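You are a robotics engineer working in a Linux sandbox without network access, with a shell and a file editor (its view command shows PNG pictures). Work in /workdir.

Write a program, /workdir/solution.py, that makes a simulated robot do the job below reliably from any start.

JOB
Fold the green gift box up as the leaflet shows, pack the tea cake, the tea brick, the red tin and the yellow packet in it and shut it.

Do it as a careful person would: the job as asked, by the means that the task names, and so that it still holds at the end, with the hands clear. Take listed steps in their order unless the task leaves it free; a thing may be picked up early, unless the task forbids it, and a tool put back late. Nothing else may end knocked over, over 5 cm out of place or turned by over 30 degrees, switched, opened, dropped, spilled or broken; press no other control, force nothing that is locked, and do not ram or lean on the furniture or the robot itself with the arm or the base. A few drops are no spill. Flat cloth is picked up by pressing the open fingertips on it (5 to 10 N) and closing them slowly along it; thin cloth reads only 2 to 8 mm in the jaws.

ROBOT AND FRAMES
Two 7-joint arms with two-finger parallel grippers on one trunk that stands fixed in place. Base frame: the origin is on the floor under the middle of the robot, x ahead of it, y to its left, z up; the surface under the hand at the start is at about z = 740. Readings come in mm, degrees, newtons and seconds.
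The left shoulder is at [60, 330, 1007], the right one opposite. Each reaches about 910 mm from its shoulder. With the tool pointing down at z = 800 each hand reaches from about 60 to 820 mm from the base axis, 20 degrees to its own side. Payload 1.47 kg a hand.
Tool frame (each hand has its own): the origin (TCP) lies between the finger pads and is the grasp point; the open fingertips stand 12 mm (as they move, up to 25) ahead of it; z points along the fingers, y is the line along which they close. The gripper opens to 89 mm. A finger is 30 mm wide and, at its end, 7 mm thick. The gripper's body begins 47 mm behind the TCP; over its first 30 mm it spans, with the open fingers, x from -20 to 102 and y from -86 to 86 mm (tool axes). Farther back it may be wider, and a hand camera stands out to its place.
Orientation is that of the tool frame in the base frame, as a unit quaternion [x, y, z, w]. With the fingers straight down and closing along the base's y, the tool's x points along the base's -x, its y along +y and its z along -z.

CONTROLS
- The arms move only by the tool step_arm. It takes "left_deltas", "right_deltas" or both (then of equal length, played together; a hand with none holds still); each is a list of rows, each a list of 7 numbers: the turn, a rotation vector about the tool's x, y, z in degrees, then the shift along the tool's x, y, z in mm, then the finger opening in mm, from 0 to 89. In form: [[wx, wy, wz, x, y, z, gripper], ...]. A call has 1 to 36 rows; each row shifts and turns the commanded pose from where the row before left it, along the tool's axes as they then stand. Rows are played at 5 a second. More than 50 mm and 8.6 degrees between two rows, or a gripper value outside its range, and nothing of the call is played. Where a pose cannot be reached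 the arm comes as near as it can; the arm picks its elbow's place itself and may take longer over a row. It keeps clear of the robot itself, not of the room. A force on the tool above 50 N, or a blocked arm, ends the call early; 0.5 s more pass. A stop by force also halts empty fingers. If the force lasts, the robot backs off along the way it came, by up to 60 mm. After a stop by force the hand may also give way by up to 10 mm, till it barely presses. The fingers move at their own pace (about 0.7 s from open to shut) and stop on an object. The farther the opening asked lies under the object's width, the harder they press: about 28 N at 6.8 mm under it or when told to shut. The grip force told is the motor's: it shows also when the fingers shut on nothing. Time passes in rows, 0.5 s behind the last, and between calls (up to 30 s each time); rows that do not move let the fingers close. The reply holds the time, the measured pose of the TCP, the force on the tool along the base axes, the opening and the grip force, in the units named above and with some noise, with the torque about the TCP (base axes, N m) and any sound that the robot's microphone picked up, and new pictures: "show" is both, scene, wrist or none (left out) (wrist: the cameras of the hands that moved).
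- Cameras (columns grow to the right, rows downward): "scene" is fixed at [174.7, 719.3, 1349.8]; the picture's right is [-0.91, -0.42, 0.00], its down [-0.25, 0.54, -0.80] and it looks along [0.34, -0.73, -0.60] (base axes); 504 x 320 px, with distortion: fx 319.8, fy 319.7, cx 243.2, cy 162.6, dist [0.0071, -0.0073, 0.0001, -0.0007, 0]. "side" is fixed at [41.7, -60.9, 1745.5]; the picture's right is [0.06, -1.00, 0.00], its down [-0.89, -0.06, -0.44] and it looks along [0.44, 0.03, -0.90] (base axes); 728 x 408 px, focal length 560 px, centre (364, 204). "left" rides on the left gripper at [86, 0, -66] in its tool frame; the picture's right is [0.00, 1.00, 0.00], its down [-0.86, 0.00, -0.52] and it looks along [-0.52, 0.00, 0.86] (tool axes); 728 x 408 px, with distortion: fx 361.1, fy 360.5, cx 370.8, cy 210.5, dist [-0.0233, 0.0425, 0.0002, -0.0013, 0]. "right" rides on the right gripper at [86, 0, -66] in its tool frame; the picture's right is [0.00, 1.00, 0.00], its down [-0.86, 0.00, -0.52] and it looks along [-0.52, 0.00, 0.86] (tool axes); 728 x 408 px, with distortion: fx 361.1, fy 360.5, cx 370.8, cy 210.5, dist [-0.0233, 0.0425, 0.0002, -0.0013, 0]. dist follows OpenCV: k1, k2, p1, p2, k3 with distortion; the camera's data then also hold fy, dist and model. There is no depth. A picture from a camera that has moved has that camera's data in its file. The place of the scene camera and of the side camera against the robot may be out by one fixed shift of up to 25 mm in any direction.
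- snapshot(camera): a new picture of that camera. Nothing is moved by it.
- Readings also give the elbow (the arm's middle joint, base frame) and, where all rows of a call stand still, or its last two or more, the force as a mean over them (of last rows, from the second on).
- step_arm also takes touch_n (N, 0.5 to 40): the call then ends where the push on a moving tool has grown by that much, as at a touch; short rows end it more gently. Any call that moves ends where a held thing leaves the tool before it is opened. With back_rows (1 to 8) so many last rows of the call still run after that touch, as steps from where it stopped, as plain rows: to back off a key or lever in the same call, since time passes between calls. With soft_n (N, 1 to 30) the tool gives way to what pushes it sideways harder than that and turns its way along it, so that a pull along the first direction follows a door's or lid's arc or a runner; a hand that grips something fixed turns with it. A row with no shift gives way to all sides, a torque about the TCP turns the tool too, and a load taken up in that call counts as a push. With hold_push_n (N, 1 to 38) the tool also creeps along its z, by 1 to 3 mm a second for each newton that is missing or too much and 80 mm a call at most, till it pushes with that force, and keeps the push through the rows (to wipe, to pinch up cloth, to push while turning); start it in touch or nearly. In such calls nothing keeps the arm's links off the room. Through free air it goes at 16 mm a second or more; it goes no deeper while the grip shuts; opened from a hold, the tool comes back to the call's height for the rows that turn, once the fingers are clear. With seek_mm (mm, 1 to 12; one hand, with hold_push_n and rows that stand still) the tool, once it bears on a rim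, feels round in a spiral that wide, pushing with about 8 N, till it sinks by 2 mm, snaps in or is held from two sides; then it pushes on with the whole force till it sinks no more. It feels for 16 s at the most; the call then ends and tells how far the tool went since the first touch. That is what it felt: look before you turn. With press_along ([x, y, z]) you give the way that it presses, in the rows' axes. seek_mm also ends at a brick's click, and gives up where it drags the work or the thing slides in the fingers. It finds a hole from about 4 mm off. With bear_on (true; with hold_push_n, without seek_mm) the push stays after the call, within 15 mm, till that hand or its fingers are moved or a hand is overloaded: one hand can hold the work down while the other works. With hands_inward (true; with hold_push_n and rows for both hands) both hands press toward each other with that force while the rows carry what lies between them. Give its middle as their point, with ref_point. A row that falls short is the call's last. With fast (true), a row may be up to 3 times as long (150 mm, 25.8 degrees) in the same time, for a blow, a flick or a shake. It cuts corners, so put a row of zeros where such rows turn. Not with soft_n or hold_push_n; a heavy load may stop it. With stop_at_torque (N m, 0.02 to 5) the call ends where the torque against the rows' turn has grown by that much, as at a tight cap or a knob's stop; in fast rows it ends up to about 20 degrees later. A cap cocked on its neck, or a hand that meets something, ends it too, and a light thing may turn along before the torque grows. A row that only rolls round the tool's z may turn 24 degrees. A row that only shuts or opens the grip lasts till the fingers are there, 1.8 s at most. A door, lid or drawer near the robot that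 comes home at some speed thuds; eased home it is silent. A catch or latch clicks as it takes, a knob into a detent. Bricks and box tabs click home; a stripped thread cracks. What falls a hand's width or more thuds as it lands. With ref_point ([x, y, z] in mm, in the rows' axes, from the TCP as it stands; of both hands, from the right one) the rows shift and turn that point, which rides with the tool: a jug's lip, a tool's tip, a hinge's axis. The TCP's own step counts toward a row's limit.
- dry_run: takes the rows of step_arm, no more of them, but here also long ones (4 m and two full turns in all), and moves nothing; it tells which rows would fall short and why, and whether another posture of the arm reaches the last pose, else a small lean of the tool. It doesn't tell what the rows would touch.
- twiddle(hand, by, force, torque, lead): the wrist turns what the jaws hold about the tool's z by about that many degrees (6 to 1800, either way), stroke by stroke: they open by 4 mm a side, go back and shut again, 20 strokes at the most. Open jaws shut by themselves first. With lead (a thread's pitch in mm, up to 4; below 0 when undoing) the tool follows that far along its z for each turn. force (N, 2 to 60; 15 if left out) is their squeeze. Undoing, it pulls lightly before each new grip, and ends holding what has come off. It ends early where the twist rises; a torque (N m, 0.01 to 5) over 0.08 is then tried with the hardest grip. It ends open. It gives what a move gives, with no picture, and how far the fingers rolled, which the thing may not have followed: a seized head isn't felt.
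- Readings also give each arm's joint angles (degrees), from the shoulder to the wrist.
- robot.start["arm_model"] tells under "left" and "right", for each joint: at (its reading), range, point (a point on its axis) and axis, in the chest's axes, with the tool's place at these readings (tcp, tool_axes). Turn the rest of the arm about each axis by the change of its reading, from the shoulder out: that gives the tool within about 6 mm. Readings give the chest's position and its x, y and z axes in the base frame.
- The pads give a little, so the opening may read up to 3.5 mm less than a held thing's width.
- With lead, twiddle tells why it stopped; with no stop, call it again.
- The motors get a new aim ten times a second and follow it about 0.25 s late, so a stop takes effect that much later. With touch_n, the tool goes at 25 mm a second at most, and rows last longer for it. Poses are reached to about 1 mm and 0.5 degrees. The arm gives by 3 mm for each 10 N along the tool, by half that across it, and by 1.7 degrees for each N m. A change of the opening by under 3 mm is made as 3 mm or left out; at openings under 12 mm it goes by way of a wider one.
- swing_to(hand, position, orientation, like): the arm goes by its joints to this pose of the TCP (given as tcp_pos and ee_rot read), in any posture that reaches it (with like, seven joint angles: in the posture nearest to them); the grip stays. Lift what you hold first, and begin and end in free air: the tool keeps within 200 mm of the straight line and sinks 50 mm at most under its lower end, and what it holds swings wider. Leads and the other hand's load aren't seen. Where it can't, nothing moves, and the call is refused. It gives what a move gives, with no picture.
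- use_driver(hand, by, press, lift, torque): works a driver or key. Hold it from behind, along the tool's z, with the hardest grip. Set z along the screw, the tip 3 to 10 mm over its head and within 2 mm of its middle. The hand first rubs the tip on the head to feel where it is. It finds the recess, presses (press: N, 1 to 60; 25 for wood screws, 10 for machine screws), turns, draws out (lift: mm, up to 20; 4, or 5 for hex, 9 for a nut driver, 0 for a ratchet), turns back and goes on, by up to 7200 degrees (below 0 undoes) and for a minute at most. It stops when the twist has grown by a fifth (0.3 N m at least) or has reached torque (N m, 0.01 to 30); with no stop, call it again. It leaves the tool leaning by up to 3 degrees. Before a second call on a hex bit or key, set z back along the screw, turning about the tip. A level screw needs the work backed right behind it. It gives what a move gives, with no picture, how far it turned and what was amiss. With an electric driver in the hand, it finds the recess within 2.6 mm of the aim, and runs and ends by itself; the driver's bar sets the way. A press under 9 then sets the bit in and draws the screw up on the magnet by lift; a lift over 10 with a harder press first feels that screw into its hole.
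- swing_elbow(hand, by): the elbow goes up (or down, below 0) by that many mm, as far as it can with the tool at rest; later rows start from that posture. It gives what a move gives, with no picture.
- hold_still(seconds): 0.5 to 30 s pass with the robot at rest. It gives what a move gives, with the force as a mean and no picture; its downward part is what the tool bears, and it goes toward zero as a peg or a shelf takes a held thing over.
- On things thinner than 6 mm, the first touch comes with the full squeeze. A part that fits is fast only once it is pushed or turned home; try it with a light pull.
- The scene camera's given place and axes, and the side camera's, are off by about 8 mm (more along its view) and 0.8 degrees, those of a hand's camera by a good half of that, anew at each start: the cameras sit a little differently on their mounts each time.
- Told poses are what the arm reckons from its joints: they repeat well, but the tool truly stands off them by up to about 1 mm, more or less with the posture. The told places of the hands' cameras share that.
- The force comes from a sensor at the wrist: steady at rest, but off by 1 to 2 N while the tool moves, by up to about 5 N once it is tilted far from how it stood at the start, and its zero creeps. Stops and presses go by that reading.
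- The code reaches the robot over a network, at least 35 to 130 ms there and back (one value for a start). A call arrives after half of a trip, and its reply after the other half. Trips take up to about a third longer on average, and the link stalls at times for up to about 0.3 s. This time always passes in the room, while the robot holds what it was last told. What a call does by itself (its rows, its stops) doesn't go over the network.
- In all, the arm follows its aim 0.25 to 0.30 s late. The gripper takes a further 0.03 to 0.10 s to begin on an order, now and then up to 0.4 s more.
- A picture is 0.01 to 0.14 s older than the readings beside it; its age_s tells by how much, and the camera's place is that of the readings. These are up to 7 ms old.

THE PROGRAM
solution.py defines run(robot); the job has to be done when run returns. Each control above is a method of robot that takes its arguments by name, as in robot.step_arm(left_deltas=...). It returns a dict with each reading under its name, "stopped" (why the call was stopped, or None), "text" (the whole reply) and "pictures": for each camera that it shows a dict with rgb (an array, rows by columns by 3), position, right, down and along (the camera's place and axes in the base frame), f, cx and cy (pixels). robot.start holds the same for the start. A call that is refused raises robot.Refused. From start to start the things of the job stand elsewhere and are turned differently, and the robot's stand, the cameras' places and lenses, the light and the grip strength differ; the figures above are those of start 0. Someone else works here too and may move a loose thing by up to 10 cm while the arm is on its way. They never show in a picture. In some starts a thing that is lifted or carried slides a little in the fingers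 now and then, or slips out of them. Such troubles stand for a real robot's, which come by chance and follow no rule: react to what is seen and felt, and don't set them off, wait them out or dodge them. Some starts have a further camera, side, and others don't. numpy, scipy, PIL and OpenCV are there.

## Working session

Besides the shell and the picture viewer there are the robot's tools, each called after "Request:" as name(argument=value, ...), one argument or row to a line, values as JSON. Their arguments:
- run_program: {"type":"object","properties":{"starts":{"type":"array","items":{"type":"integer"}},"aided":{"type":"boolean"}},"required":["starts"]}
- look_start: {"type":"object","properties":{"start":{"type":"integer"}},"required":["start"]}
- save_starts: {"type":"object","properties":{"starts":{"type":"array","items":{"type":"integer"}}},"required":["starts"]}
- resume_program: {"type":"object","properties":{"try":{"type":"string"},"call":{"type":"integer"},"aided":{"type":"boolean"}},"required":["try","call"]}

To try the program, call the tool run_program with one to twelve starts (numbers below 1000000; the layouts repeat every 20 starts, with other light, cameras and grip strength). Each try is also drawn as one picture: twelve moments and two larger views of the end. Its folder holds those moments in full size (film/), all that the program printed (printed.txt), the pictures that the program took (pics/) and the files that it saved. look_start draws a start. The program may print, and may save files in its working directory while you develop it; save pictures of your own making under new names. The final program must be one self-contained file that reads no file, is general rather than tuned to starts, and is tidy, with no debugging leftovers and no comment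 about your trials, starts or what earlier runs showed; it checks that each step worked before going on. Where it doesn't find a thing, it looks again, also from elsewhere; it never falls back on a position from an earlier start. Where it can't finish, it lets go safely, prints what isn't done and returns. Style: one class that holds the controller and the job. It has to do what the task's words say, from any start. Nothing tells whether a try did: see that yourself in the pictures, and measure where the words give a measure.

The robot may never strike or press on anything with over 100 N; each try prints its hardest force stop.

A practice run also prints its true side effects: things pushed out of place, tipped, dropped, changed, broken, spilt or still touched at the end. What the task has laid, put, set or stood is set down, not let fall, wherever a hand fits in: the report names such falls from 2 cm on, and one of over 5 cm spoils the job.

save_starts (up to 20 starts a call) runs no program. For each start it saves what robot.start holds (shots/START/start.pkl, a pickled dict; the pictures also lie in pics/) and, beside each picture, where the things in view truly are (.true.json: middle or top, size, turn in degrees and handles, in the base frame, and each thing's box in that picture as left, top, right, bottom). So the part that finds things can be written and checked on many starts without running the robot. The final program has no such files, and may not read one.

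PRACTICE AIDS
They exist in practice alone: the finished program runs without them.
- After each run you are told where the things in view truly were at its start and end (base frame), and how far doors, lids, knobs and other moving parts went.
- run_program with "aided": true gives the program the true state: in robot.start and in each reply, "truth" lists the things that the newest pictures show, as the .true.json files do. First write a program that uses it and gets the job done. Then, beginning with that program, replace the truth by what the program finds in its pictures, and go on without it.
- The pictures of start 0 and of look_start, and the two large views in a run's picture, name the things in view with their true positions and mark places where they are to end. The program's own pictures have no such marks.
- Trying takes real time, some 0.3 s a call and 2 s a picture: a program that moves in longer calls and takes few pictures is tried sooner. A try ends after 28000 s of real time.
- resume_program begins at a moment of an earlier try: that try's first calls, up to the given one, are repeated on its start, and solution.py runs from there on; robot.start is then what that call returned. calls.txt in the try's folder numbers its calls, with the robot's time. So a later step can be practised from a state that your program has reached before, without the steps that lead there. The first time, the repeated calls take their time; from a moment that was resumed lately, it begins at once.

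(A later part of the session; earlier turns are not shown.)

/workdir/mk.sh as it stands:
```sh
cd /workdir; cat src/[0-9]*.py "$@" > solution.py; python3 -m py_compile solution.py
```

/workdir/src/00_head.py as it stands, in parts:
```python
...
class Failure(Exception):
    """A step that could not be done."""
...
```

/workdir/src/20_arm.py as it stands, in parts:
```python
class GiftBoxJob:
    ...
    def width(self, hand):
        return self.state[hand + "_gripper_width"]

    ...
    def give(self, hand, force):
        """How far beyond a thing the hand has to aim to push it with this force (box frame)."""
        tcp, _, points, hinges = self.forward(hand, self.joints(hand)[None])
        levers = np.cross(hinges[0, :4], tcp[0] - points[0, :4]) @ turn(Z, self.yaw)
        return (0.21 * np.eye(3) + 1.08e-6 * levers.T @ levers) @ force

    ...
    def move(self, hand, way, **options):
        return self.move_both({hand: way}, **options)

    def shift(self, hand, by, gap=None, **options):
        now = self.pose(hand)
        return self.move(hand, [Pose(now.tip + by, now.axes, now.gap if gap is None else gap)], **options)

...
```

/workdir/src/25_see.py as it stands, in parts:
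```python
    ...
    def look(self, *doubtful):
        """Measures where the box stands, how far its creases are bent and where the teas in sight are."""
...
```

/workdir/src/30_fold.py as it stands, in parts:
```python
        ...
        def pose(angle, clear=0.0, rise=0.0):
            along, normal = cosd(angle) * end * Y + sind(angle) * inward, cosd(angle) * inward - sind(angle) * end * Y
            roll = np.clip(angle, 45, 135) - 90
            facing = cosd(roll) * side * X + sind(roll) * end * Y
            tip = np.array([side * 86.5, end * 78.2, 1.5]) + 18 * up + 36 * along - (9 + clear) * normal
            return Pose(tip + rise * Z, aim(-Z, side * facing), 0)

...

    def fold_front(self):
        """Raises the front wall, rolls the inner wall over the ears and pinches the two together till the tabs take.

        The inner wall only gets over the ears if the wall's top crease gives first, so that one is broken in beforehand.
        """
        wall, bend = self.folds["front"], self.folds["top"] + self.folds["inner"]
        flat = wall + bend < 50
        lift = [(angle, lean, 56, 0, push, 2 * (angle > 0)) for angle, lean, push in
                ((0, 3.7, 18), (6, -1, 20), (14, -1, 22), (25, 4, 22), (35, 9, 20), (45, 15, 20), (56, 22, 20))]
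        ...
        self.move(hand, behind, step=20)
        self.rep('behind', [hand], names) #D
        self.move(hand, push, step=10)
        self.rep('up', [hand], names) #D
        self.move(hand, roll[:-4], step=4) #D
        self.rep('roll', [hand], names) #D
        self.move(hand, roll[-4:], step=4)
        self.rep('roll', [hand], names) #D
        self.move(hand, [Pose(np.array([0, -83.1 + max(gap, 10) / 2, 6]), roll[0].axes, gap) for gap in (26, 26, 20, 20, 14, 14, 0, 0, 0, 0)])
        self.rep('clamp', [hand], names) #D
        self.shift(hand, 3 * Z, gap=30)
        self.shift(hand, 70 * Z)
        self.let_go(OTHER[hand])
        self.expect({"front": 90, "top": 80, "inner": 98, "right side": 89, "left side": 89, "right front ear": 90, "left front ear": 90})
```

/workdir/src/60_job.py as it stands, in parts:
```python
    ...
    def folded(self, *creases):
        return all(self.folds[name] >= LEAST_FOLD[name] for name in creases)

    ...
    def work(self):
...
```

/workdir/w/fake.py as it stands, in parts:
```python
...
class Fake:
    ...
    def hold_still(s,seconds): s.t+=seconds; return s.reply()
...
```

```bash
cd /workdir; cat runs/052_start40/printed.txt; echo; cat runs/048_start40/printed.txt | tail -30; ls start0 start0/pics
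```

```text
CUT [] stopped in row 12 (left hand): the held thing left the tool; the commanded pose is now the measured one
  start l [  0.1 -67.9   9.8] F[ 1.7 -0.2  1.8] g30.4 r [ 2.7 44.3  9.4] F[ 2.3 -7.4 40.2] g32.0 front=89 top=97 inner=53 box 446 87 741 178 0
  clamp l [ -1.1 -78.3   7.5] F[ 2.1 -1.   8.4] g9.4 front=90 top=72 inner=108 box 446 87 741 178 0
14.4
  held l [ -1.2 -78.2   7.2] F[ 1.9 -0.9  7.8] g9.4 front=90 top=74 inner=106 box 446 87 741 178 0
  [0. 0. 3.] l [ -1.2 -78.2   7.2] F[-1.3  1.2 -1. ] g9.4 front=90 top=74 inner=106 box 446 87 741 178 0
  [0. 0. 2.] l [ -1.1 -78.1   7.2] F[-3.4  2.7 -6.2] g9.4 front=90 top=74 inner=106 box 446 87 741 178 0
  [0. 0. 2.] l [ -0.9 -77.8   8.2] F[-4.1  2.9 -7.8] g9.8 front=90 top=74 inner=106 box 446 86 742 178 0
  [0. 0. 2.] l [ -0.5 -77.7  10.3] F[-5.1  5.1 -9.1] g9.8 front=90 top=74 inner=106 box 446 86 743 178 1
  [-0. -2. -0.] l [ -0.2 -77.8  10.7] F[ -4.2   8.4 -10. ] g10.1 front=90 top=74 inner=106 box 445 87 743 178 1
  [-0. -2. -0.] l [  0.3 -77.9  11. ] F[ -5.3  11.8 -11.1] g10.1 front=90 top=74 inner=106 box 445 87 743 178 1
  [-0. -2. -0.] l [  0.6 -78.2  10.6] F[ -3.8  13.3 -10.6] g10.1 front=90 top=74 inner=106 box 445 87 743 178 1
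  [-0. -0. -3.] l [  0.9 -78.7   8.4] F[-3.5 12.8 -8.5] g9.8 front=90 top=74 inner=106 box 445 87 742 178 0
  [-0. -0. -3.] l [  0.8 -78.8   7.5] F[-1.7 11.5 -3.5] g9.8 front=90 top=74 inner=106 box 445 87 741 178 0
  [-0. -0. -3.] l [  0.8 -78.8   7.4] F[2.1 8.7 7.2] g9.8 front=90 top=75 inner=106 box 445 87 741 178 0
  off l [  0.  -84.7   3. ] F[0.2 0.1 0.1] g29.6 front=90 top=76 inner=102 box 445 87 741 178 0
end t=490 cpu=1

pair 26 ('right', 22, 25, 41, 0, 1, 0)
  hover mis 0.001 vs truth 0.0 -1.0 -0.2 vs last -0.0 -1.2 -0.5
  press r [ 1.9 44.9  9.5] F[ 3.1  6.5 35.2] g32.0 box 446 86 741 177 0
  hover mis 0.002 vs truth -0.5 -1.1 0.6 vs last -0.6 -1.4 0.3
  preload l [   0.7 -150.3    2.1] F[ -2.8 -12.    0.1] g58.1 box 446 86 741 178 0
  preload l [   1.1 -149.8    2.4] F[ -2.4 -14.6   0.1] g58.5 box 446 86 741 178 0
  first l [   1.4 -128.9   49.1] F[-1.1 -7.8  7.3] g57.7 inner=48 front=-0 top=13 box 445 86 741 178 0
   laden [-0.1 -2.3  0.3] [ 0.2  0.  -0.2]
  enter l [  0.1 -85.3  41.9] F[-0.2 -2.9  1.6] g46.0 front=60 top=5 inner=25 right side=83 left side=74 right front ear=93 left front ear=93 box 446 86 741 178 0
  pinch l [  0.4 -89.4  47.2] F[0.5 0.3 0. ] g3.1 front=80 top=5 inner=6 right side=83 left side=74 right front ear=93 left front ear=93 box 446 86 741 178 0
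  crease l [   0.2 -127.7   12.6] F[ 4.6 -5.7  6.9] g3.9 front=12 top=80 inner=19 right side=83 left side=74 right front ear=93 left front ear=93 box 446 86 741 178 0
  behind l [   0.4 -167.8   57.9] F[0.6 0.4 0.2] g55.8 front=38 top=41 inner=15 right side=83 left side=74 right front ear=93 left front ear=93 box 446 86 741 178 0
  up l [  0.1 -84.9  59.2] F[ 0.7 -1.   1.6] g56.2 front=85 top=55 inner=25 right side=83 left side=77 right front ear=93 left front ear=104 box 446 86 741 178 0
  roll l [ -0.  -72.1  44.8] F[0.7 0.3 3.5] g57.3 front=86 top=64 inner=32 right side=84 left side=84 right front ear=91 left front ear=106 box 446 86 741 178 0
CUT [] stopped in row 12 (left hand): the held thing left the tool; the commanded pose is now the measured one
  roll l [ -1.1 -67.   11.2] F[0.5 1.3 2.9] g31.2 front=90 top=97 inner=51 right side=90 left side=90 right front ear=91 left front ear=91 box 446 86 741 178 0
  clamp l [ -1.4 -76.5   9.3] F[-0.3  1.2  8.8] g15.2 front=89 top=72 inner=100 right side=90 left side=89 right front ear=90 left front ear=90 box 446 88 741 177 0
  look mis 0.001 vs truth 0.6 1.0 -0.6 vs last 0.6 5.7 0.1 front=49/51 top=63/53 inner=60/54 rs=86/90 ls=88/87 rfe=90/89 lfe=90/89 rbe=94/94 lbe=91/90
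end t=485 cpu=25
start0:
pics

start0/pics:
000_left.json
000_left.png
000_right.json
000_right.png
000_scene.json
000_scene.png
000_side.json
000_side.png
```

```bash
cd /workdir; for n in 049 050 051; do echo == $n; cat runs/${n}_start40/printed.txt; done; tail -50 runs/048_start40/calls.txt | cut -c1-120
```

```text
== 049
  start l [ -1.  -67.   11.1] F[0.4 0.8 3. ] g31.2 r [ 0.8 44.8 10.6] F[-1.1  0.7  4. ] g29.6 front=90 top=97 inner=51 right side=90 left side=90 box 446 86 741 178 0
  -56 7 l [  1.3 -76.5   6.2] F[-0.9  2.1  2.1] g41.0 r [ 1.  47.6 10.9] F[-0.9 -2.   3.5] g29.6 front=89 top=97 inner=58 right side=90 left side=90 box 445 88 741 178 0
  -62 7 l [  0.8 -82.    6.2] F[0.2 3.2 1.8] g41.0 r [ 0.9 47.8 10.9] F[-1.1 -1.7  3.6] g29.6 front=89 top=97 inner=61 right side=90 left side=90 box 446 91 741 178 0
  -66 8 l [  1.3 -86.1   7. ] F[0.3 3.4 1.6] g41.0 r [ 1.1 47.7 10.8] F[-1.1 -2.1  3.9] g29.6 front=89 top=97 inner=62 right side=90 left side=90 box 446 94 741 178 0
  -69 9 l [  1.1 -89.2   7.9] F[0.1 2.9 0.5] g41.0 r [ 1.1 47.9 10.9] F[-0.8 -1.8  4.1] g29.6 front=89 top=97 inner=62 right side=90 left side=90 box 446 97 741 178 0
  -72 11 l [  0.8 -91.5   9.4] F[0.2 3.5 0. ] g41.0 r [ 1.1 47.5 10.9] F[-0.8 -2.5  3.9] g29.6 front=89 top=97 inner=62 right side=90 left side=90 box 446 99 741 178 0
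  -75 12 l [  1.4 -95.1  10.5] F[0.6 3.2 0.2] g41.0 r [ 1.2 47.6 10.9] F[-0.8 -2.5  3.8] g29.6 front=89 top=97 inner=62 right side=90 left side=90 box 446 102 741 178 0
  -77 14 l [  1.5 -97.8  12.7] F[ 0.1  3.  -0.2] g41.0 r [ 1.2 47.9 10.9] F[-0.8 -2.1  3.8] g29.6 front=89 top=97 inner=62 right side=90 left side=90 box 446 104 741 178 0
  -79 15 l [  0.9 -99.7  13.2] F[0.3 3.2 0. ] g41.0 r [ 1.2 47.6 10.9] F[-0.9 -2.5  3.9] g29.6 front=89 top=97 inner=62 right side=90 left side=90 box 446 105 741 178 0
  -80 13 l [  0.9 -99.6  12.8] F[0.5 3.1 3.6] g41.0 r [ 1.2 47.7 10.9] F[-1.  -2.6  4.1] g29.6 front=89 top=97 inner=62 right side=90 left side=90 box 446 105 741 178 0
  -80 10 l [  0.9 -98.9  10.4] F[0.6 4.2 5.7] g41.3 r [ 1.1 47.7 10.9] F[-1.3 -2.8  4. ] g29.6 front=89 top=97 inner=62 right side=90 left side=90 box 446 105 741 178 0
  -79 7 l [  0.8 -97.5   7.4] F[0.6 3.9 5. ] g41.3 r [ 1.1 47.7 10.9] F[-1.  -2.5  4.2] g29.6 front=89 top=97 inner=62 right side=90 left side=90 box 446 105 741 178 0
  off l [  1.3 -88.4   5.2] F[0.5 1.9 0.4] g40.6 front=88 top=94 inner=54 right side=90 left side=90 box 446 105 741 178 0
end t=479 cpu=1
== 050
  start l [  0.1 -72.2  45.2] F[ 0.4 -0.1  3.8] g57.3 r [ 1.5 44.5  9.5] F[ 0.2  4.5 34.1] g32.0 front=85 top=65 inner=32 right side=84 left side=84 box 446 86 741 178 0
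   call stopped in row 12 (left hand): the held thing left the tool; the commanded pose is now the measured one [1.0, -0.9, 3.8] [441.5, 29.2, 772.1]
time_s: 462.7
left_tcp_pos: [449.2, 154.1, 774.1]
left_ee_rot: [0.022, 1.0, 0.002, -0.002]
left_ft_force: [0.1, -0.8, 0.9]
left_torque: [-0.07, 0.01, 0.01]
left_gripper_width: 30.4
left_finger_force: 1.6
left_joint angles: [133.1, -38.8, -109.5, 133.6, -54.5, 46.7, -119.8]
left_elbow: [231.0, 440.1, 1224.0]
right_tcp_pos: [441.5, 29.2, 772.1]
right_ee_rot: [-0.667, 0.696, 0.174, 0.199]
right_ft_force: [1.0, -0.9, 3.8]
right_torque: [-0.09, 0.19, 0.11]
right_gripper_width: 29.6
right_finger_force: 0.2
right_joint angles: [34.2, 23.0, 7.4, 127.5, 69.7, 19.2, 67.9]
right_elbow: [190.9, -233.0, 1255.9]
left joints allow a turn about the tool's z of: [60.0, -320.0]
chest position: [0.1, -0.0, 1007.0]
chest axes: [[1.0, 0.0, 0.0001], [0.0, 1.0, 0.0001], [-0.0001, -0.0001, 1.0]]
stopped in row 12 (left hand): the held thing left the tool; the commanded pose is now the measured one
CUT [] stopped in row 12 (left hand): the held thing left the tool; the commanded pose is now the measured one
   call None [1.4, -0.2, 3.7] [441.9, 29.4, 772.1]
  roll l [ -0.2 -68.1   9.4] F[ 1.6 -0.   1.3] g30.8 r [ 0.9 44.5 10.8] F[-1.4  0.1  3.7] g29.6 front=89 top=97 inner=54 right side=90 left side=90 box 446 87 741 178 0
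end t=464 cpu=1
== 051
CUT [] stopped in row 12 (left hand): the held thing left the tool; the commanded pose is now the measured one
  start l [  0.3 -67.9   9.7] F[ 1.8 -0.   2.4] g30.8 r [ 2.7 44.   9.3] F[-0.2  3.3 37.3] g32.4 front=90 top=97 inner=53 right side=90 left side=90 box 446 87 741 178 0
  -56 7 l [ -0.5 -74.7   6.9] F[0.5 3.3 0.1] g40.6 r [ 2.8 44.2  9.5] F[ 2.5 -7.4 40.3] g32.0 front=88 top=97 inner=56 right side=91 left side=90 box 446 87 741 178 0
  -62 7 l [ -0.4 -79.2   7. ] F[0.1 6.1 0.2] g41.0 r [ 2.8 44.2  9.5] F[ 2.5 -7.5 40.2] g32.0 front=89 top=97 inner=61 right side=91 left side=90 box 446 87 741 178 0
  -66 8 l [ -0.5 -80.2   8.1] F[-1.2 10.6 -1. ] g41.7 r [ 2.8 44.2  9.5] F[ 2.3 -7.5 40.3] g32.0 front=89 top=97 inner=62 right side=91 left side=90 box 446 87 741 178 0
  -69 9 l [  0.3 -81.6  10.4] F[-0.  13.5 -1.1] g42.1 r [ 2.8 44.2  9.5] F[ 2.4 -7.8 40.4] g32.0 front=89 top=96 inner=62 right side=91 left side=90 box 446 87 741 178 0
  -72 11 l [  0.2 -82.8  11.8] F[-0.6 15.8 -1.4] g42.5 r [ 2.7 44.1  9.5] F[ 2.3 -7.9 40.3] g32.0 front=89 top=96 inner=63 right side=91 left side=90 box 446 87 741 178 0
  -75 12 l [  0.6 -84.3  13.7] F[-1.1 19.1 -2. ] g43.3 r [ 2.7 43.8  9.5] F[ 1.8 -8.6 40. ] g32.0 front=89 top=95 inner=64 right side=91 left side=90 box 446 88 741 178 0
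  -77 14 l [  0.8 -85.5  15.7] F[-1.  19.1 -2.1] g43.3 r [ 2.7 43.6  9.5] F[ 1.5 -9.1 39.5] g32.0 front=89 top=94 inner=65 right side=91 left side=90 box 446 88 741 178 0
  -79 15 l [  0.7 -86.6  16.3] F[-0.6 21.2 -2.4] g43.3 r [ 2.7 43.3  9.5] F[ 1.1 -9.7 39.2] g32.0 front=89 top=94 inner=66 right side=91 left side=90 box 446 88 741 178 0
  -80 13 l [  0.7 -86.9  16.5] F[ 1.6 20.6  2.7] g43.7 r [ 2.7 42.8  9.5] F[  1.  -10.1  39. ] g32.0 front=89 top=93 inner=67 right side=91 left side=90 box 446 88 741 178 0
  -80 10 l [  0.7 -87.   16.3] F[ 3.3 19.4  8.1] g43.7 r [ 2.7 42.8  9.5] F[  0.8 -10.3  38.6] g32.0 front=89 top=93 inner=68 right side=91 left side=90 box 446 88 741 178 0
  -79 7 l [  0.5 -86.8  16.1] F[ 4.7 15.5 15.8] g43.3 r [ 2.7 42.7  9.5] F[  0.7 -10.1  38.8] g32.0 front=89 top=93 inner=68 right side=91 left side=90 box 446 89 741 178 0
  off l [ -0.9 -83.4  10.8] F[0.2 5.4 6.3] g41.0 front=89 top=92 inner=68 right side=91 left side=90 box 446 89 741 178 0
end t=481 cpu=1
176 402.6 s snapshot
177 402.7 s snapshot
178 402.8 s snapshot
179 409.7 s swing_to
180 411.3 s step_arm
181 411.4 s snapshot
182 412.9 s step_arm
183 415.3 s step_arm
184 417.5 s swing_to
185 419.1 s step_arm
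186 419.2 s snapshot
187 421.2 s step_arm
188 422.4 s step_arm
189 424.1 s step_arm
190 425.3 s step_arm
191 429.3 s step_arm
192 429.4 s snapshot
193 431.0 s step_arm
194 432.6 s step_arm
195 433.6 s step_arm
196 439.2 s step_arm
197 439.3 s snapshot
198 442.7 s step_arm
199 442.9 s snapshot
200 448.1 s step_arm
201 448.2 s snapshot
202 450.0 s step_arm
203 453.4 s step_arm
204 453.5 s snapshot
205 456.3 s step_arm
206 456.4 s snapshot
207 458.2 s step_arm
208 458.3 s snapshot
209 462.0 s step_arm
210 462.8 s step_arm
211 462.9 s snapshot
212 466.1 s step_arm
213 466.2 s snapshot
214 468.4 s step_arm
215 469.4 s step_arm
216 470.8 s step_arm
217 471.9 s step_arm
218 473.1 s step_arm
219 475.0 s swing_to
220 476.3 s swing_to
221 477.8 s step_arm
222 483.2 s swing_to
223 484.6 s step_arm
224 484.6 s snapshot
225 484.8 s snapshot
```

```bash
cd /workdir; cp -r src bak/src_$(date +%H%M); python3 - <<'E'
p='src/30_fold.py'; s=open(p).read()
old=s[s.index("        self.move(hand, [Pose(np.array([0, -83.1 + max(gap, 10) / 2, 6])"):s.index("        self.shift(hand, 3 * Z, gap=30)")]
s=s.replace(old,"""        self.shift(OTHER[hand], self.give(OTHER[hand], 15 * Y), step=2)
        self.clamp(hand)
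""")
s=s.replace('''    def fold_front(self):''','''    def clamp(self, hand):
        """Pinches the inner wall to the front wall; while its tabs stick on the floor, the pinch is eased up and rocked."""
        def jaws(gap, offset=0.0):
            return Pose(np.array([0, -83.1 + max(gap, 10) / 2, 4.5]) + offset, aim(-Z, -X), gap)

        self.move(hand, [jaws(gap) for gap in (26, 26, 20, 20, 14, 14, 0, 0, 0, 0)])
        for _ in range(3):
            self.rep('clamp', [hand], ['front', 'top', 'inner']) #D
            if self.width(hand) < 11:
                return
            self.move(hand, [jaws(0, offset) for offset in (10 * Z, 10 * Z - 5 * Y, -5 * Y, 0, 0, 0)], step=2)
        raise Failure("the inner wall's tabs don't take")

    def fold_front(self):''')
open(p,'w').write(s)
E
cat > w/x1.py <<'E'

def expt(b):
    hand='left'; other='right'
    b.flipped[hand]=b.pose(hand).axes[0,0]>0
    names=['front','top','inner']
    def jaws(gap, offset=0.0):
        return Pose(np.array([0, -83.1 + max(gap, 10) / 2, 4.5]) + offset, aim(-Z, -X), gap)
    b.gap[hand]=0; b.gap[other]=30
    b.rep('start',[hand,other],names)
    b.shift(other,b.give(other,-30*Z),step=2); b.rep('pressed',[hand,other],names)
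    b.state=b.robot.hold_still(seconds=3); b.rep('held',[hand],names)
    for off in (0, 4*Z, 7*Z, 10*Z, 13*Z, 13*Z-5*Y, -5*Y,0):
        b.move(hand,[jaws(0,off)]*2,step=2); b.rep(str(off),[hand],names)
    b.shift(hand,0,gap=30); b.rep('off',[hand],names)

def main(b):
    print('wall',time.time())
    if b.state['time_s']>440: expt(b)
    else:
        b.fold_front(); b.look(['front','top','inner'],['right side'],['left side']); b.folded('front') and b.work()
    print('wall',time.time())
E
cd w; python3 res.py 045 402 "main(b)"; cd ..; sh mk.sh w/x1.py w/resume.py
```

```text
045_start40 call 176
```

Request:
resume_program(
  try="048_start40",
  call=213,
  aided=true,
)

```text
start 40: the program ran to its end; ended at 487 s after 25 calls; force stops 0; side effects: gift box is still touched; gift box right back ear is still touched; picture: runs/053_start40/film.png
truly, at the start (base frame, mm): green gift box middle [443.0, 84.0, 741.0], turned -177.0 degrees; tea cake middle [552.0, 333.0, 750.0], turned -88.0 degrees; green gift box inside top [444.0, 83.0, 743.0], turned -177.0 degrees; tea brick middle [517.0, -395.0, 749.0], turned 95.0 degrees; red tin middle [378.0, 382.0, 750.0], turned 154.0 degrees; yellow packet middle [354.0, -461.0, 750.0], turned 141.0 degrees; green gift box wall top middle [437.0, 216.0, 741.0], turned to -0.0 degrees (shut 90.0, open 0.0); green gift box front wall middle [438.0, 189.0, 741.0], turned to -0.0 degrees (shut 90.0, open 0.0); green gift box left front ear middle [548.0, 197.0, 741.0], turned to -0.0 degrees (shut 90.0, open 0.0); green gift box inner wall middle [436.0, 243.0, 741.0], turned to 0.0 degrees (shut 90.0, open 0.0); green gift box left side middle [554.0, 90.0, 741.0], turned to 0.0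 degrees (shut 90.0, open 0.0); green gift box lid flap middle [458.0, -216.0, 741.0], turned to 0.0 degrees (shut 90.0, open 0.0); green gift box lid middle [453.0, -121.0, 741.0], turned to 0.0 degrees (shut 90.0, open 0.0); green gift box right lid wing middle [354.0, -129.0, 741.0], turned to 0.0 degrees (shut 90.0, open 0.0); green gift box right front ear middle [328.0, 186.0, 741.0], turned to -0.0 degrees (shut 90.0, open 0.0); green gift box left lid wing middle [554.0, -119.0, 741.0], turned to 0.0 degrees (shut 90.0, open 0.0)
truly, at the end (base frame, mm): green gift box middle [444.0, 89.0, 741.0], turned 178.0 degrees; tea cake middle [552.0, 333.0, 750.0], turned -88.0 degrees; green gift box inside top [444.0, 87.0, 743.0], turned 178.0 degrees; red tin middle [378.0, 382.0, 750.0], turned 154.0 degrees; green gift box inner wall middle [446.0, 163.0, 767.0], turned to 100.8 degrees (shut 90.0, open 0.0); green gift box front wall middle [447.0, 170.0, 765.0], turned to 89.5 degrees (shut 90.0, open 0.0); green gift box wall top middle [446.0, 167.0, 789.0], turned to 78.1 degrees (shut 90.0, open 0.0); green gift box left front ear middle [504.0, 165.0, 766.0], turned to 89.6 degrees (shut 90.0, open 0.0); green gift box back wall middle [441.0, -17.0, 741.0], turned to 0.3 degrees (shut 90.0, open 0.0); green gift box right back ear middle [382.0, 14.0, 765.0], turned to 94.6 degrees (shut 90.0, open 0.0); green gift box left back ear middle [503.0, 9.0, 765.0], turned to 90.2 degrees (shut 90.0, open 0.0); green gift box right side middle [358.0, 91.0, 765.0], turned to 90.7 degrees (shut 90.0, open 0.0); green gift box left side middle [531.0, 86.0, 765.0], turned to 88.7 degrees (shut 90.0, open 0.0); green gift box lid middle [438.0, -117.0, 742.0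], turned to -0.3 degrees (shut 90.0, open 0.0); green gift box right lid wing middle [338.0, -117.0, 742.0], turned to 0.2 degrees (shut 90.0, open 0.0); green gift box left lid wing middle [538.0, -122.0, 742.0], turned to 0.2 degrees (shut 90.0, open 0.0)
truly, parts that move: green gift box wall top turns from 90 (shut) to 0 (open) degrees: -0 at the start, -0 to 96.9 on the way, 78.1 at the end; green gift box front wall turns from 90 (shut) to 0 (open) degrees: -0 at the start, -0 to 90.4 on the way, 89.5 at the end; green gift box left front ear turns from 90 (shut) to 0 (open) degrees: -0 at the start, -0 to 89.9 on the way, 89.6 at the end; green gift box inner wall turns from 90 (shut) to 0 (open) degrees: 0 at the start, 0 to 109.8 on the way, 100.8 at the end; green gift box left side turns from 90 (shut) to 0 (open) degrees: 0 at the start, 0 to 90.2 on the way, 88.7 at the end; green gift box lid flap turns from 90 (shut) to 0 (open) degrees: 0 at the start, 0 to 0.2 on the way, 0.2 at the end; green gift box lid turns from 90 (shut) to 0 (open) degrees: 0 at the start, -0.4 to 0 on the way, -0.3 at the end; green gift box right lid wing turns from 90 (shut) to 0 (open) degrees: 0 at the start, 0 to 0.2 on the way, 0.2 at the end
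wall 1798183489.4984121
  start l [ -1.4 -76.5   9.3] F[0.2 0.8 8.7] g14.8 r [ 1.  43.6 10.8] F[-1.8 -1.3  3.5] g29.6 front=89 top=70 inner=104 box 446 88 741 177 0
  pressed l [ -1.4 -78.7   8.7] F[-0.8 -1.2  6.8] g9.4 r [ 3.3 43.5  9.6] F[ 0.2 -1.5 33.6] g32.0 front=90 top=70 inner=110 box 446 87 741 177 0
  held l [ -1.4 -78.6   8.7] F[-0.9 -1.1  6.9] g9.4 front=90 top=70 inner=110 box 446 87 741 177 0
  0 l [ -1.4 -78.6   8.4] F[ 2.  -3.1 18.2] g9.4 front=90 top=72 inner=108 box 446 87 741 177 0
  [0. 0. 4.] l [ -1.4 -78.6   8.3] F[-1.2 -0.9  8.2] g9.4 front=90 top=73 inner=107 box 446 87 741 177 0
  [0. 0. 7.] l [ -1.3 -78.7   8.3] F[-4.   1.3 -0.2] g9.4 front=90 top=73 inner=107 box 446 87 741 177 0
  [ 0.  0. 10.] l [ -0.7 -78.7   9.4] F[-4.6  2.5 -0.1] g9.4 front=90 top=74 inner=107 box 445 87 742 178 0
  [ 0.  0. 13.] l [ -0.3 -78.9  12.1] F[-4.6  3.3 -2.5] g9.4 front=90 top=73 inner=107 box 445 87 743 178 1
  [ 0. -5. 13.] l [  1.6 -79.8  12.3] F[-3.7 11.  -4.3] g9.8 front=90 top=73 inner=107 box 444 89 743 178 1
  [-0. -5. -0.] l [  1.7 -80.3   8.3] F[ 6.1  2.  18.6] g9.8 front=90 top=75 inner=105 box 444 89 741 178 0
  0 l [  1.6 -80.2   7.6] F[ 7.7 -4.8 20.9] g9.8 front=90 top=78 inner=103 box 444 89 741 178 0
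  off l [  1.8 -78.7   1.7] F[ 2.1 -0.9  3.5] g30.4 front=90 top=78 inner=101 box 444 89 741 178 0
wall 1798183530.0915775
end t=487 cpu=2
```

Request:
resume_program(
  try="045_start40",
  call=176,
  aided=true,
)

```text
start 40: the program ran to its end; ended at 481 s after 43 calls; force stops 0; side effects: gift box is still touched; gift box front is still touched; gift box roll is still touched; gift box inner is still touched; picture: runs/054_start40/film.png
truly, at the start (base frame, mm): green gift box middle [443.0, 84.0, 741.0], turned -177.0 degrees; tea cake middle [552.0, 333.0, 750.0], turned -88.0 degrees; green gift box inside top [444.0, 83.0, 743.0], turned -177.0 degrees; tea brick middle [517.0, -395.0, 749.0], turned 95.0 degrees; red tin middle [378.0, 382.0, 750.0], turned 154.0 degrees; yellow packet middle [354.0, -461.0, 750.0], turned 141.0 degrees; green gift box wall top middle [437.0, 216.0, 741.0], turned to -0.0 degrees (shut 90.0, open 0.0); green gift box front wall middle [438.0, 189.0, 741.0], turned to -0.0 degrees (shut 90.0, open 0.0); green gift box left front ear middle [548.0, 197.0, 741.0], turned to -0.0 degrees (shut 90.0, open 0.0); green gift box inner wall middle [436.0, 243.0, 741.0], turned to 0.0 degrees (shut 90.0, open 0.0); green gift box left side middle [554.0, 90.0, 741.0], turned to 0.0 degrees (shut 90.0, open 0.0); green gift box lid flap middle [458.0, -216.0, 741.0], turned to 0.0 degrees (shut 90.0, open 0.0); green gift box lid middle [453.0, -121.0, 741.0], turned to 0.0 degrees (shut 90.0, open 0.0); green gift box right lid wing middle [354.0, -129.0, 741.0], turned to 0.0 degrees (shut 90.0, open 0.0); green gift box right front ear middle [328.0, 186.0, 741.0], turned to -0.0 degrees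 (shut 90.0, open 0.0); green gift box left lid wing middle [554.0, -119.0, 741.0], turned to 0.0 degrees (shut 90.0, open 0.0)
truly, at the end (base frame, mm): green gift box middle [446.0, 85.0, 741.0], turned 178.0 degrees; tea cake middle [552.0, 333.0, 750.0], turned -88.0 degrees; green gift box inside top [446.0, 83.0, 743.0], turned 178.0 degrees; tea brick middle [517.0, -395.0, 749.0], turned 95.0 degrees; red tin middle [378.0, 382.0, 750.0], turned 154.0 degrees; yellow packet middle [354.0, -461.0, 750.0], turned 141.0 degrees; green gift box front wall middle [449.0, 167.0, 765.0], turned to 87.6 degrees (shut 90.0, open 0.0); green gift box wall top middle [449.0, 165.0, 789.0], turned to 83.7 degrees (shut 90.0, open 0.0); green gift box inner wall middle [448.0, 140.0, 782.0], turned to 26.2 degrees (shut 90.0, open 0.0); green gift box back wall middle [442.0, -20.0, 742.0], turned to 0.4 degrees (shut 90.0, open 0.0); green gift box left front ear middle [507.0, 160.0, 766.0], turned to 91.3 degrees (shut 90.0, open 0.0); green gift box right front ear middle [392.0, 166.0, 765.0], turned to 89.4 degrees (shut 90.0, open 0.0); green gift box right back ear middle [383.0, 11.0, 765.0], turned to 93.9 degrees (shut 90.0, open 0.0); green gift box left back ear middle [503.0, 4.0, 766.0], turned to 90.2 degrees (shut 90.0, open 0.0); green gift box right side middle [359.0, 88.0, 765.0], turned to 89.2 degrees (shut 90.0, open 0.0); green gift box left side middle [533.0, 81.0, 765.0], turned to 88.4 degrees (shut 90.0, open 0.0)
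truly, parts that move: green gift box wall top turns from 90 (shut) to 0 (open) degrees: -0 at the start, -0 to 83.7 on the way, 83.7 at the end; green gift box front wall turns from 90 (shut) to 0 (open) degrees: -0 at the start, -0 to 90.6 on the way, 87.6 at the end; green gift box left front ear turns from 90 (shut) to 0 (open) degrees: -0 at the start, -0 to 103.9 on the way, 91.3 at the end; green gift box inner wall turns from 90 (shut) to 0 (open) degrees: 0 at the start, 0 to 39.6 on the way, 26.2 at the end; green gift box left side turns from 90 (shut) to 0 (open) degrees: 0 at the start, 0 to 88.6 on the way, 88.4 at the end; green gift box lid flap turns from 90 (shut) to 0 (open) degrees: 0 at the start, 0 to 0.2 on the way, 0.2 at the end; green gift box lid turns from 90 (shut) to 0 (open) degrees: 0 at the start, -0.2 to 0 on the way, -0.2 at the end; green gift box right lid wing turns from 90 (shut) to 0 (open) degrees: 0 at the start, 0 to 0.2 on the way, 0.2 at the end
wall 1798183590.1928751
pair 26 ('right', 22, 25, 41, 0, 1, 0)
  hover mis 0.001 vs truth 0.1 -1.2 -0.2 vs last 0.0 -1.4 -0.4
  press r [ 1.  44.9  9.5] F[ 1.5  5.3 34. ] g32.0 box 446 86 741 177 0
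  hover mis 0.002 vs truth -0.4 -1.1 0.6 vs last -0.4 -1.3 0.3
  preload l [   0.7 -150.1    2. ] F[ -0.9 -12.4   0.8] g58.1 box 446 86 741 177 0
  preload l [   0.9 -150.     2.2] F[ -0.7 -13.1  -0.1] g58.1 box 446 86 741 177 0
  preload l [   1.1 -149.5    2.4] F[ -0.4 -14.5   0. ] g58.5 box 446 86 741 178 0
  first l [   4.2 -124.9   45.9] F[ 0.5 -2.2  0. ] g56.6 inner=40 front=10 top=10 box 446 85 741 178 0
   laden [ 0.3 -2.3  0. ] [-0.   0.1  0.1]
  enter l [  0.1 -86.6  42.7] F[ 0.6 -2.4  1.3] g46.4 front=58 top=5 inner=26 right side=82 left side=74 right front ear=93 left front ear=93 box 446 85 741 178 0
  pinch l [  0.2 -90.   47.3] F[ 1.8 -0.  -0.2] g3.5 front=79 top=5 inner=7 right side=82 left side=74 right front ear=93 left front ear=93 box 446 86 741 178 0
  crease l [  -0.3 -127.3   12.8] F[ 4.5 -5.   6.3] g3.9 front=13 top=79 inner=20 right side=82 left side=74 right front ear=93 left front ear=93 box 446 86 741 177 0
  behind l [  -0.3 -169.1   56.7] F[ 0.4  0.4 -0.6] g56.2 front=38 top=41 inner=15 right side=82 left side=74 right front ear=93 left front ear=93 box 446 86 741 177 0
  up l [ -0.3 -85.7  58.3] F[ 0.7 -0.9  2.2] g56.6 front=85 top=55 inner=25 right side=82 left side=77 right front ear=93 left front ear=104 box 446 86 741 177 0
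  roll l [ -0.2 -73.6  43.4] F[-0.5 -0.2  2.8] g58.1 front=81 top=64 inner=30 right side=84 left side=83 right front ear=88 left front ear=103 box 446 86 741 177 0
  roll l [ -2.6 -71.5  13.8] F[ 1.1 -7.8 11.8] g37.1 front=90 top=64 inner=26 right side=86 left side=87 right front ear=94 left front ear=93 box 446 86 741 177 0
  clamp l [ -2.6 -76.8   9. ] F[-1.1  0.1  9.9] g33.5 front=86 top=73 inner=33 box 446 86 741 177 0
  clamp l [ -1.1 -78.    9.1] F[ 1.2 -1.8 12.1] g30.0 front=86 top=77 inner=32 box 446 85 741 178 0
  clamp l [ -0.7 -79.1   8.5] F[ 3.  -2.5 11.4] g30.0 front=87 top=83 inner=27 box 446 85 741 178 0
FAILED the inner wall's tabs don't take
end t=481 cpu=4
```

```bash
cd /workdir; ls runs/054_start40 runs/054_start40/pics runs/054_start40/film; tail -45 runs/054_start40/calls.txt | tr '\n' ';'
```

```text
runs/054_start40:
calls.txt
film
film.png
pics
printed.txt
solution.py

runs/054_start40/film:
00_402s.png
01_424s.png
02_430s.png
03_442s.png
04_448s.png
05_454s.png
06_457s.png
07_459s.png
08_462s.png
09_472s.png
10_476s.png
11_481s.png

runs/054_start40/pics:
214_right.json
214_right.png
215_left.json
215_left.png
216_right.json
216_right.png
219_right.json
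219_right.png
224_left.json
224_left.png
232_scene.json
232_scene.png
237_scene.json
237_scene.png
239_scene.json
239_scene.png
241_scene.json
241_scene.png
244_scene.json
244_scene.png
246_scene.json
246_scene.png
248_scene.json
248_scene.png
250_scene.json
250_scene.png
253_scene.json
253_scene.png
255_scene.json
255_scene.png
257_scene.json
257_scene.png
175 402.4 s snapshot;176 402.6 s snapshot;177 402.7 s snapshot;178 402.8 s snapshot;179 409.5 s swing_to;180 411.1 s step_arm;181 411.2 s snapshot;182 412.7 s step_arm;183 415.1 s step_arm;184 416.5 s swing_to;185 418.1 s step_arm;186 418.1 s snapshot;187 420.1 s step_arm;188 421.3 s step_arm;189 423.0 s step_arm;190 424.2 s step_arm;191 425.4 s step_arm;192 429.4 s step_arm;193 429.5 s snapshot;194 430.6 s step_arm;195 432.2 s step_arm;196 433.2 s step_arm;197 438.8 s step_arm;198 438.9 s snapshot;199 442.3 s step_arm;200 442.4 s snapshot;201 447.7 s step_arm;202 447.8 s snapshot;203 450.4 s step_arm;204 453.9 s step_arm;205 453.9 s snapshot;206 456.8 s step_arm;207 456.8 s snapshot;208 458.6 s step_arm;209 458.7 s snapshot;210 461.7 s step_arm;211 461.8 s snapshot;212 463.7 s step_arm;213 466.3 s step_arm;214 466.4 s snapshot;215 471.5 s step_arm;216 471.6 s snapshot;217 476.2 s step_arm;218 476.3 s snapshot;219 480.9 s step_arm;
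```

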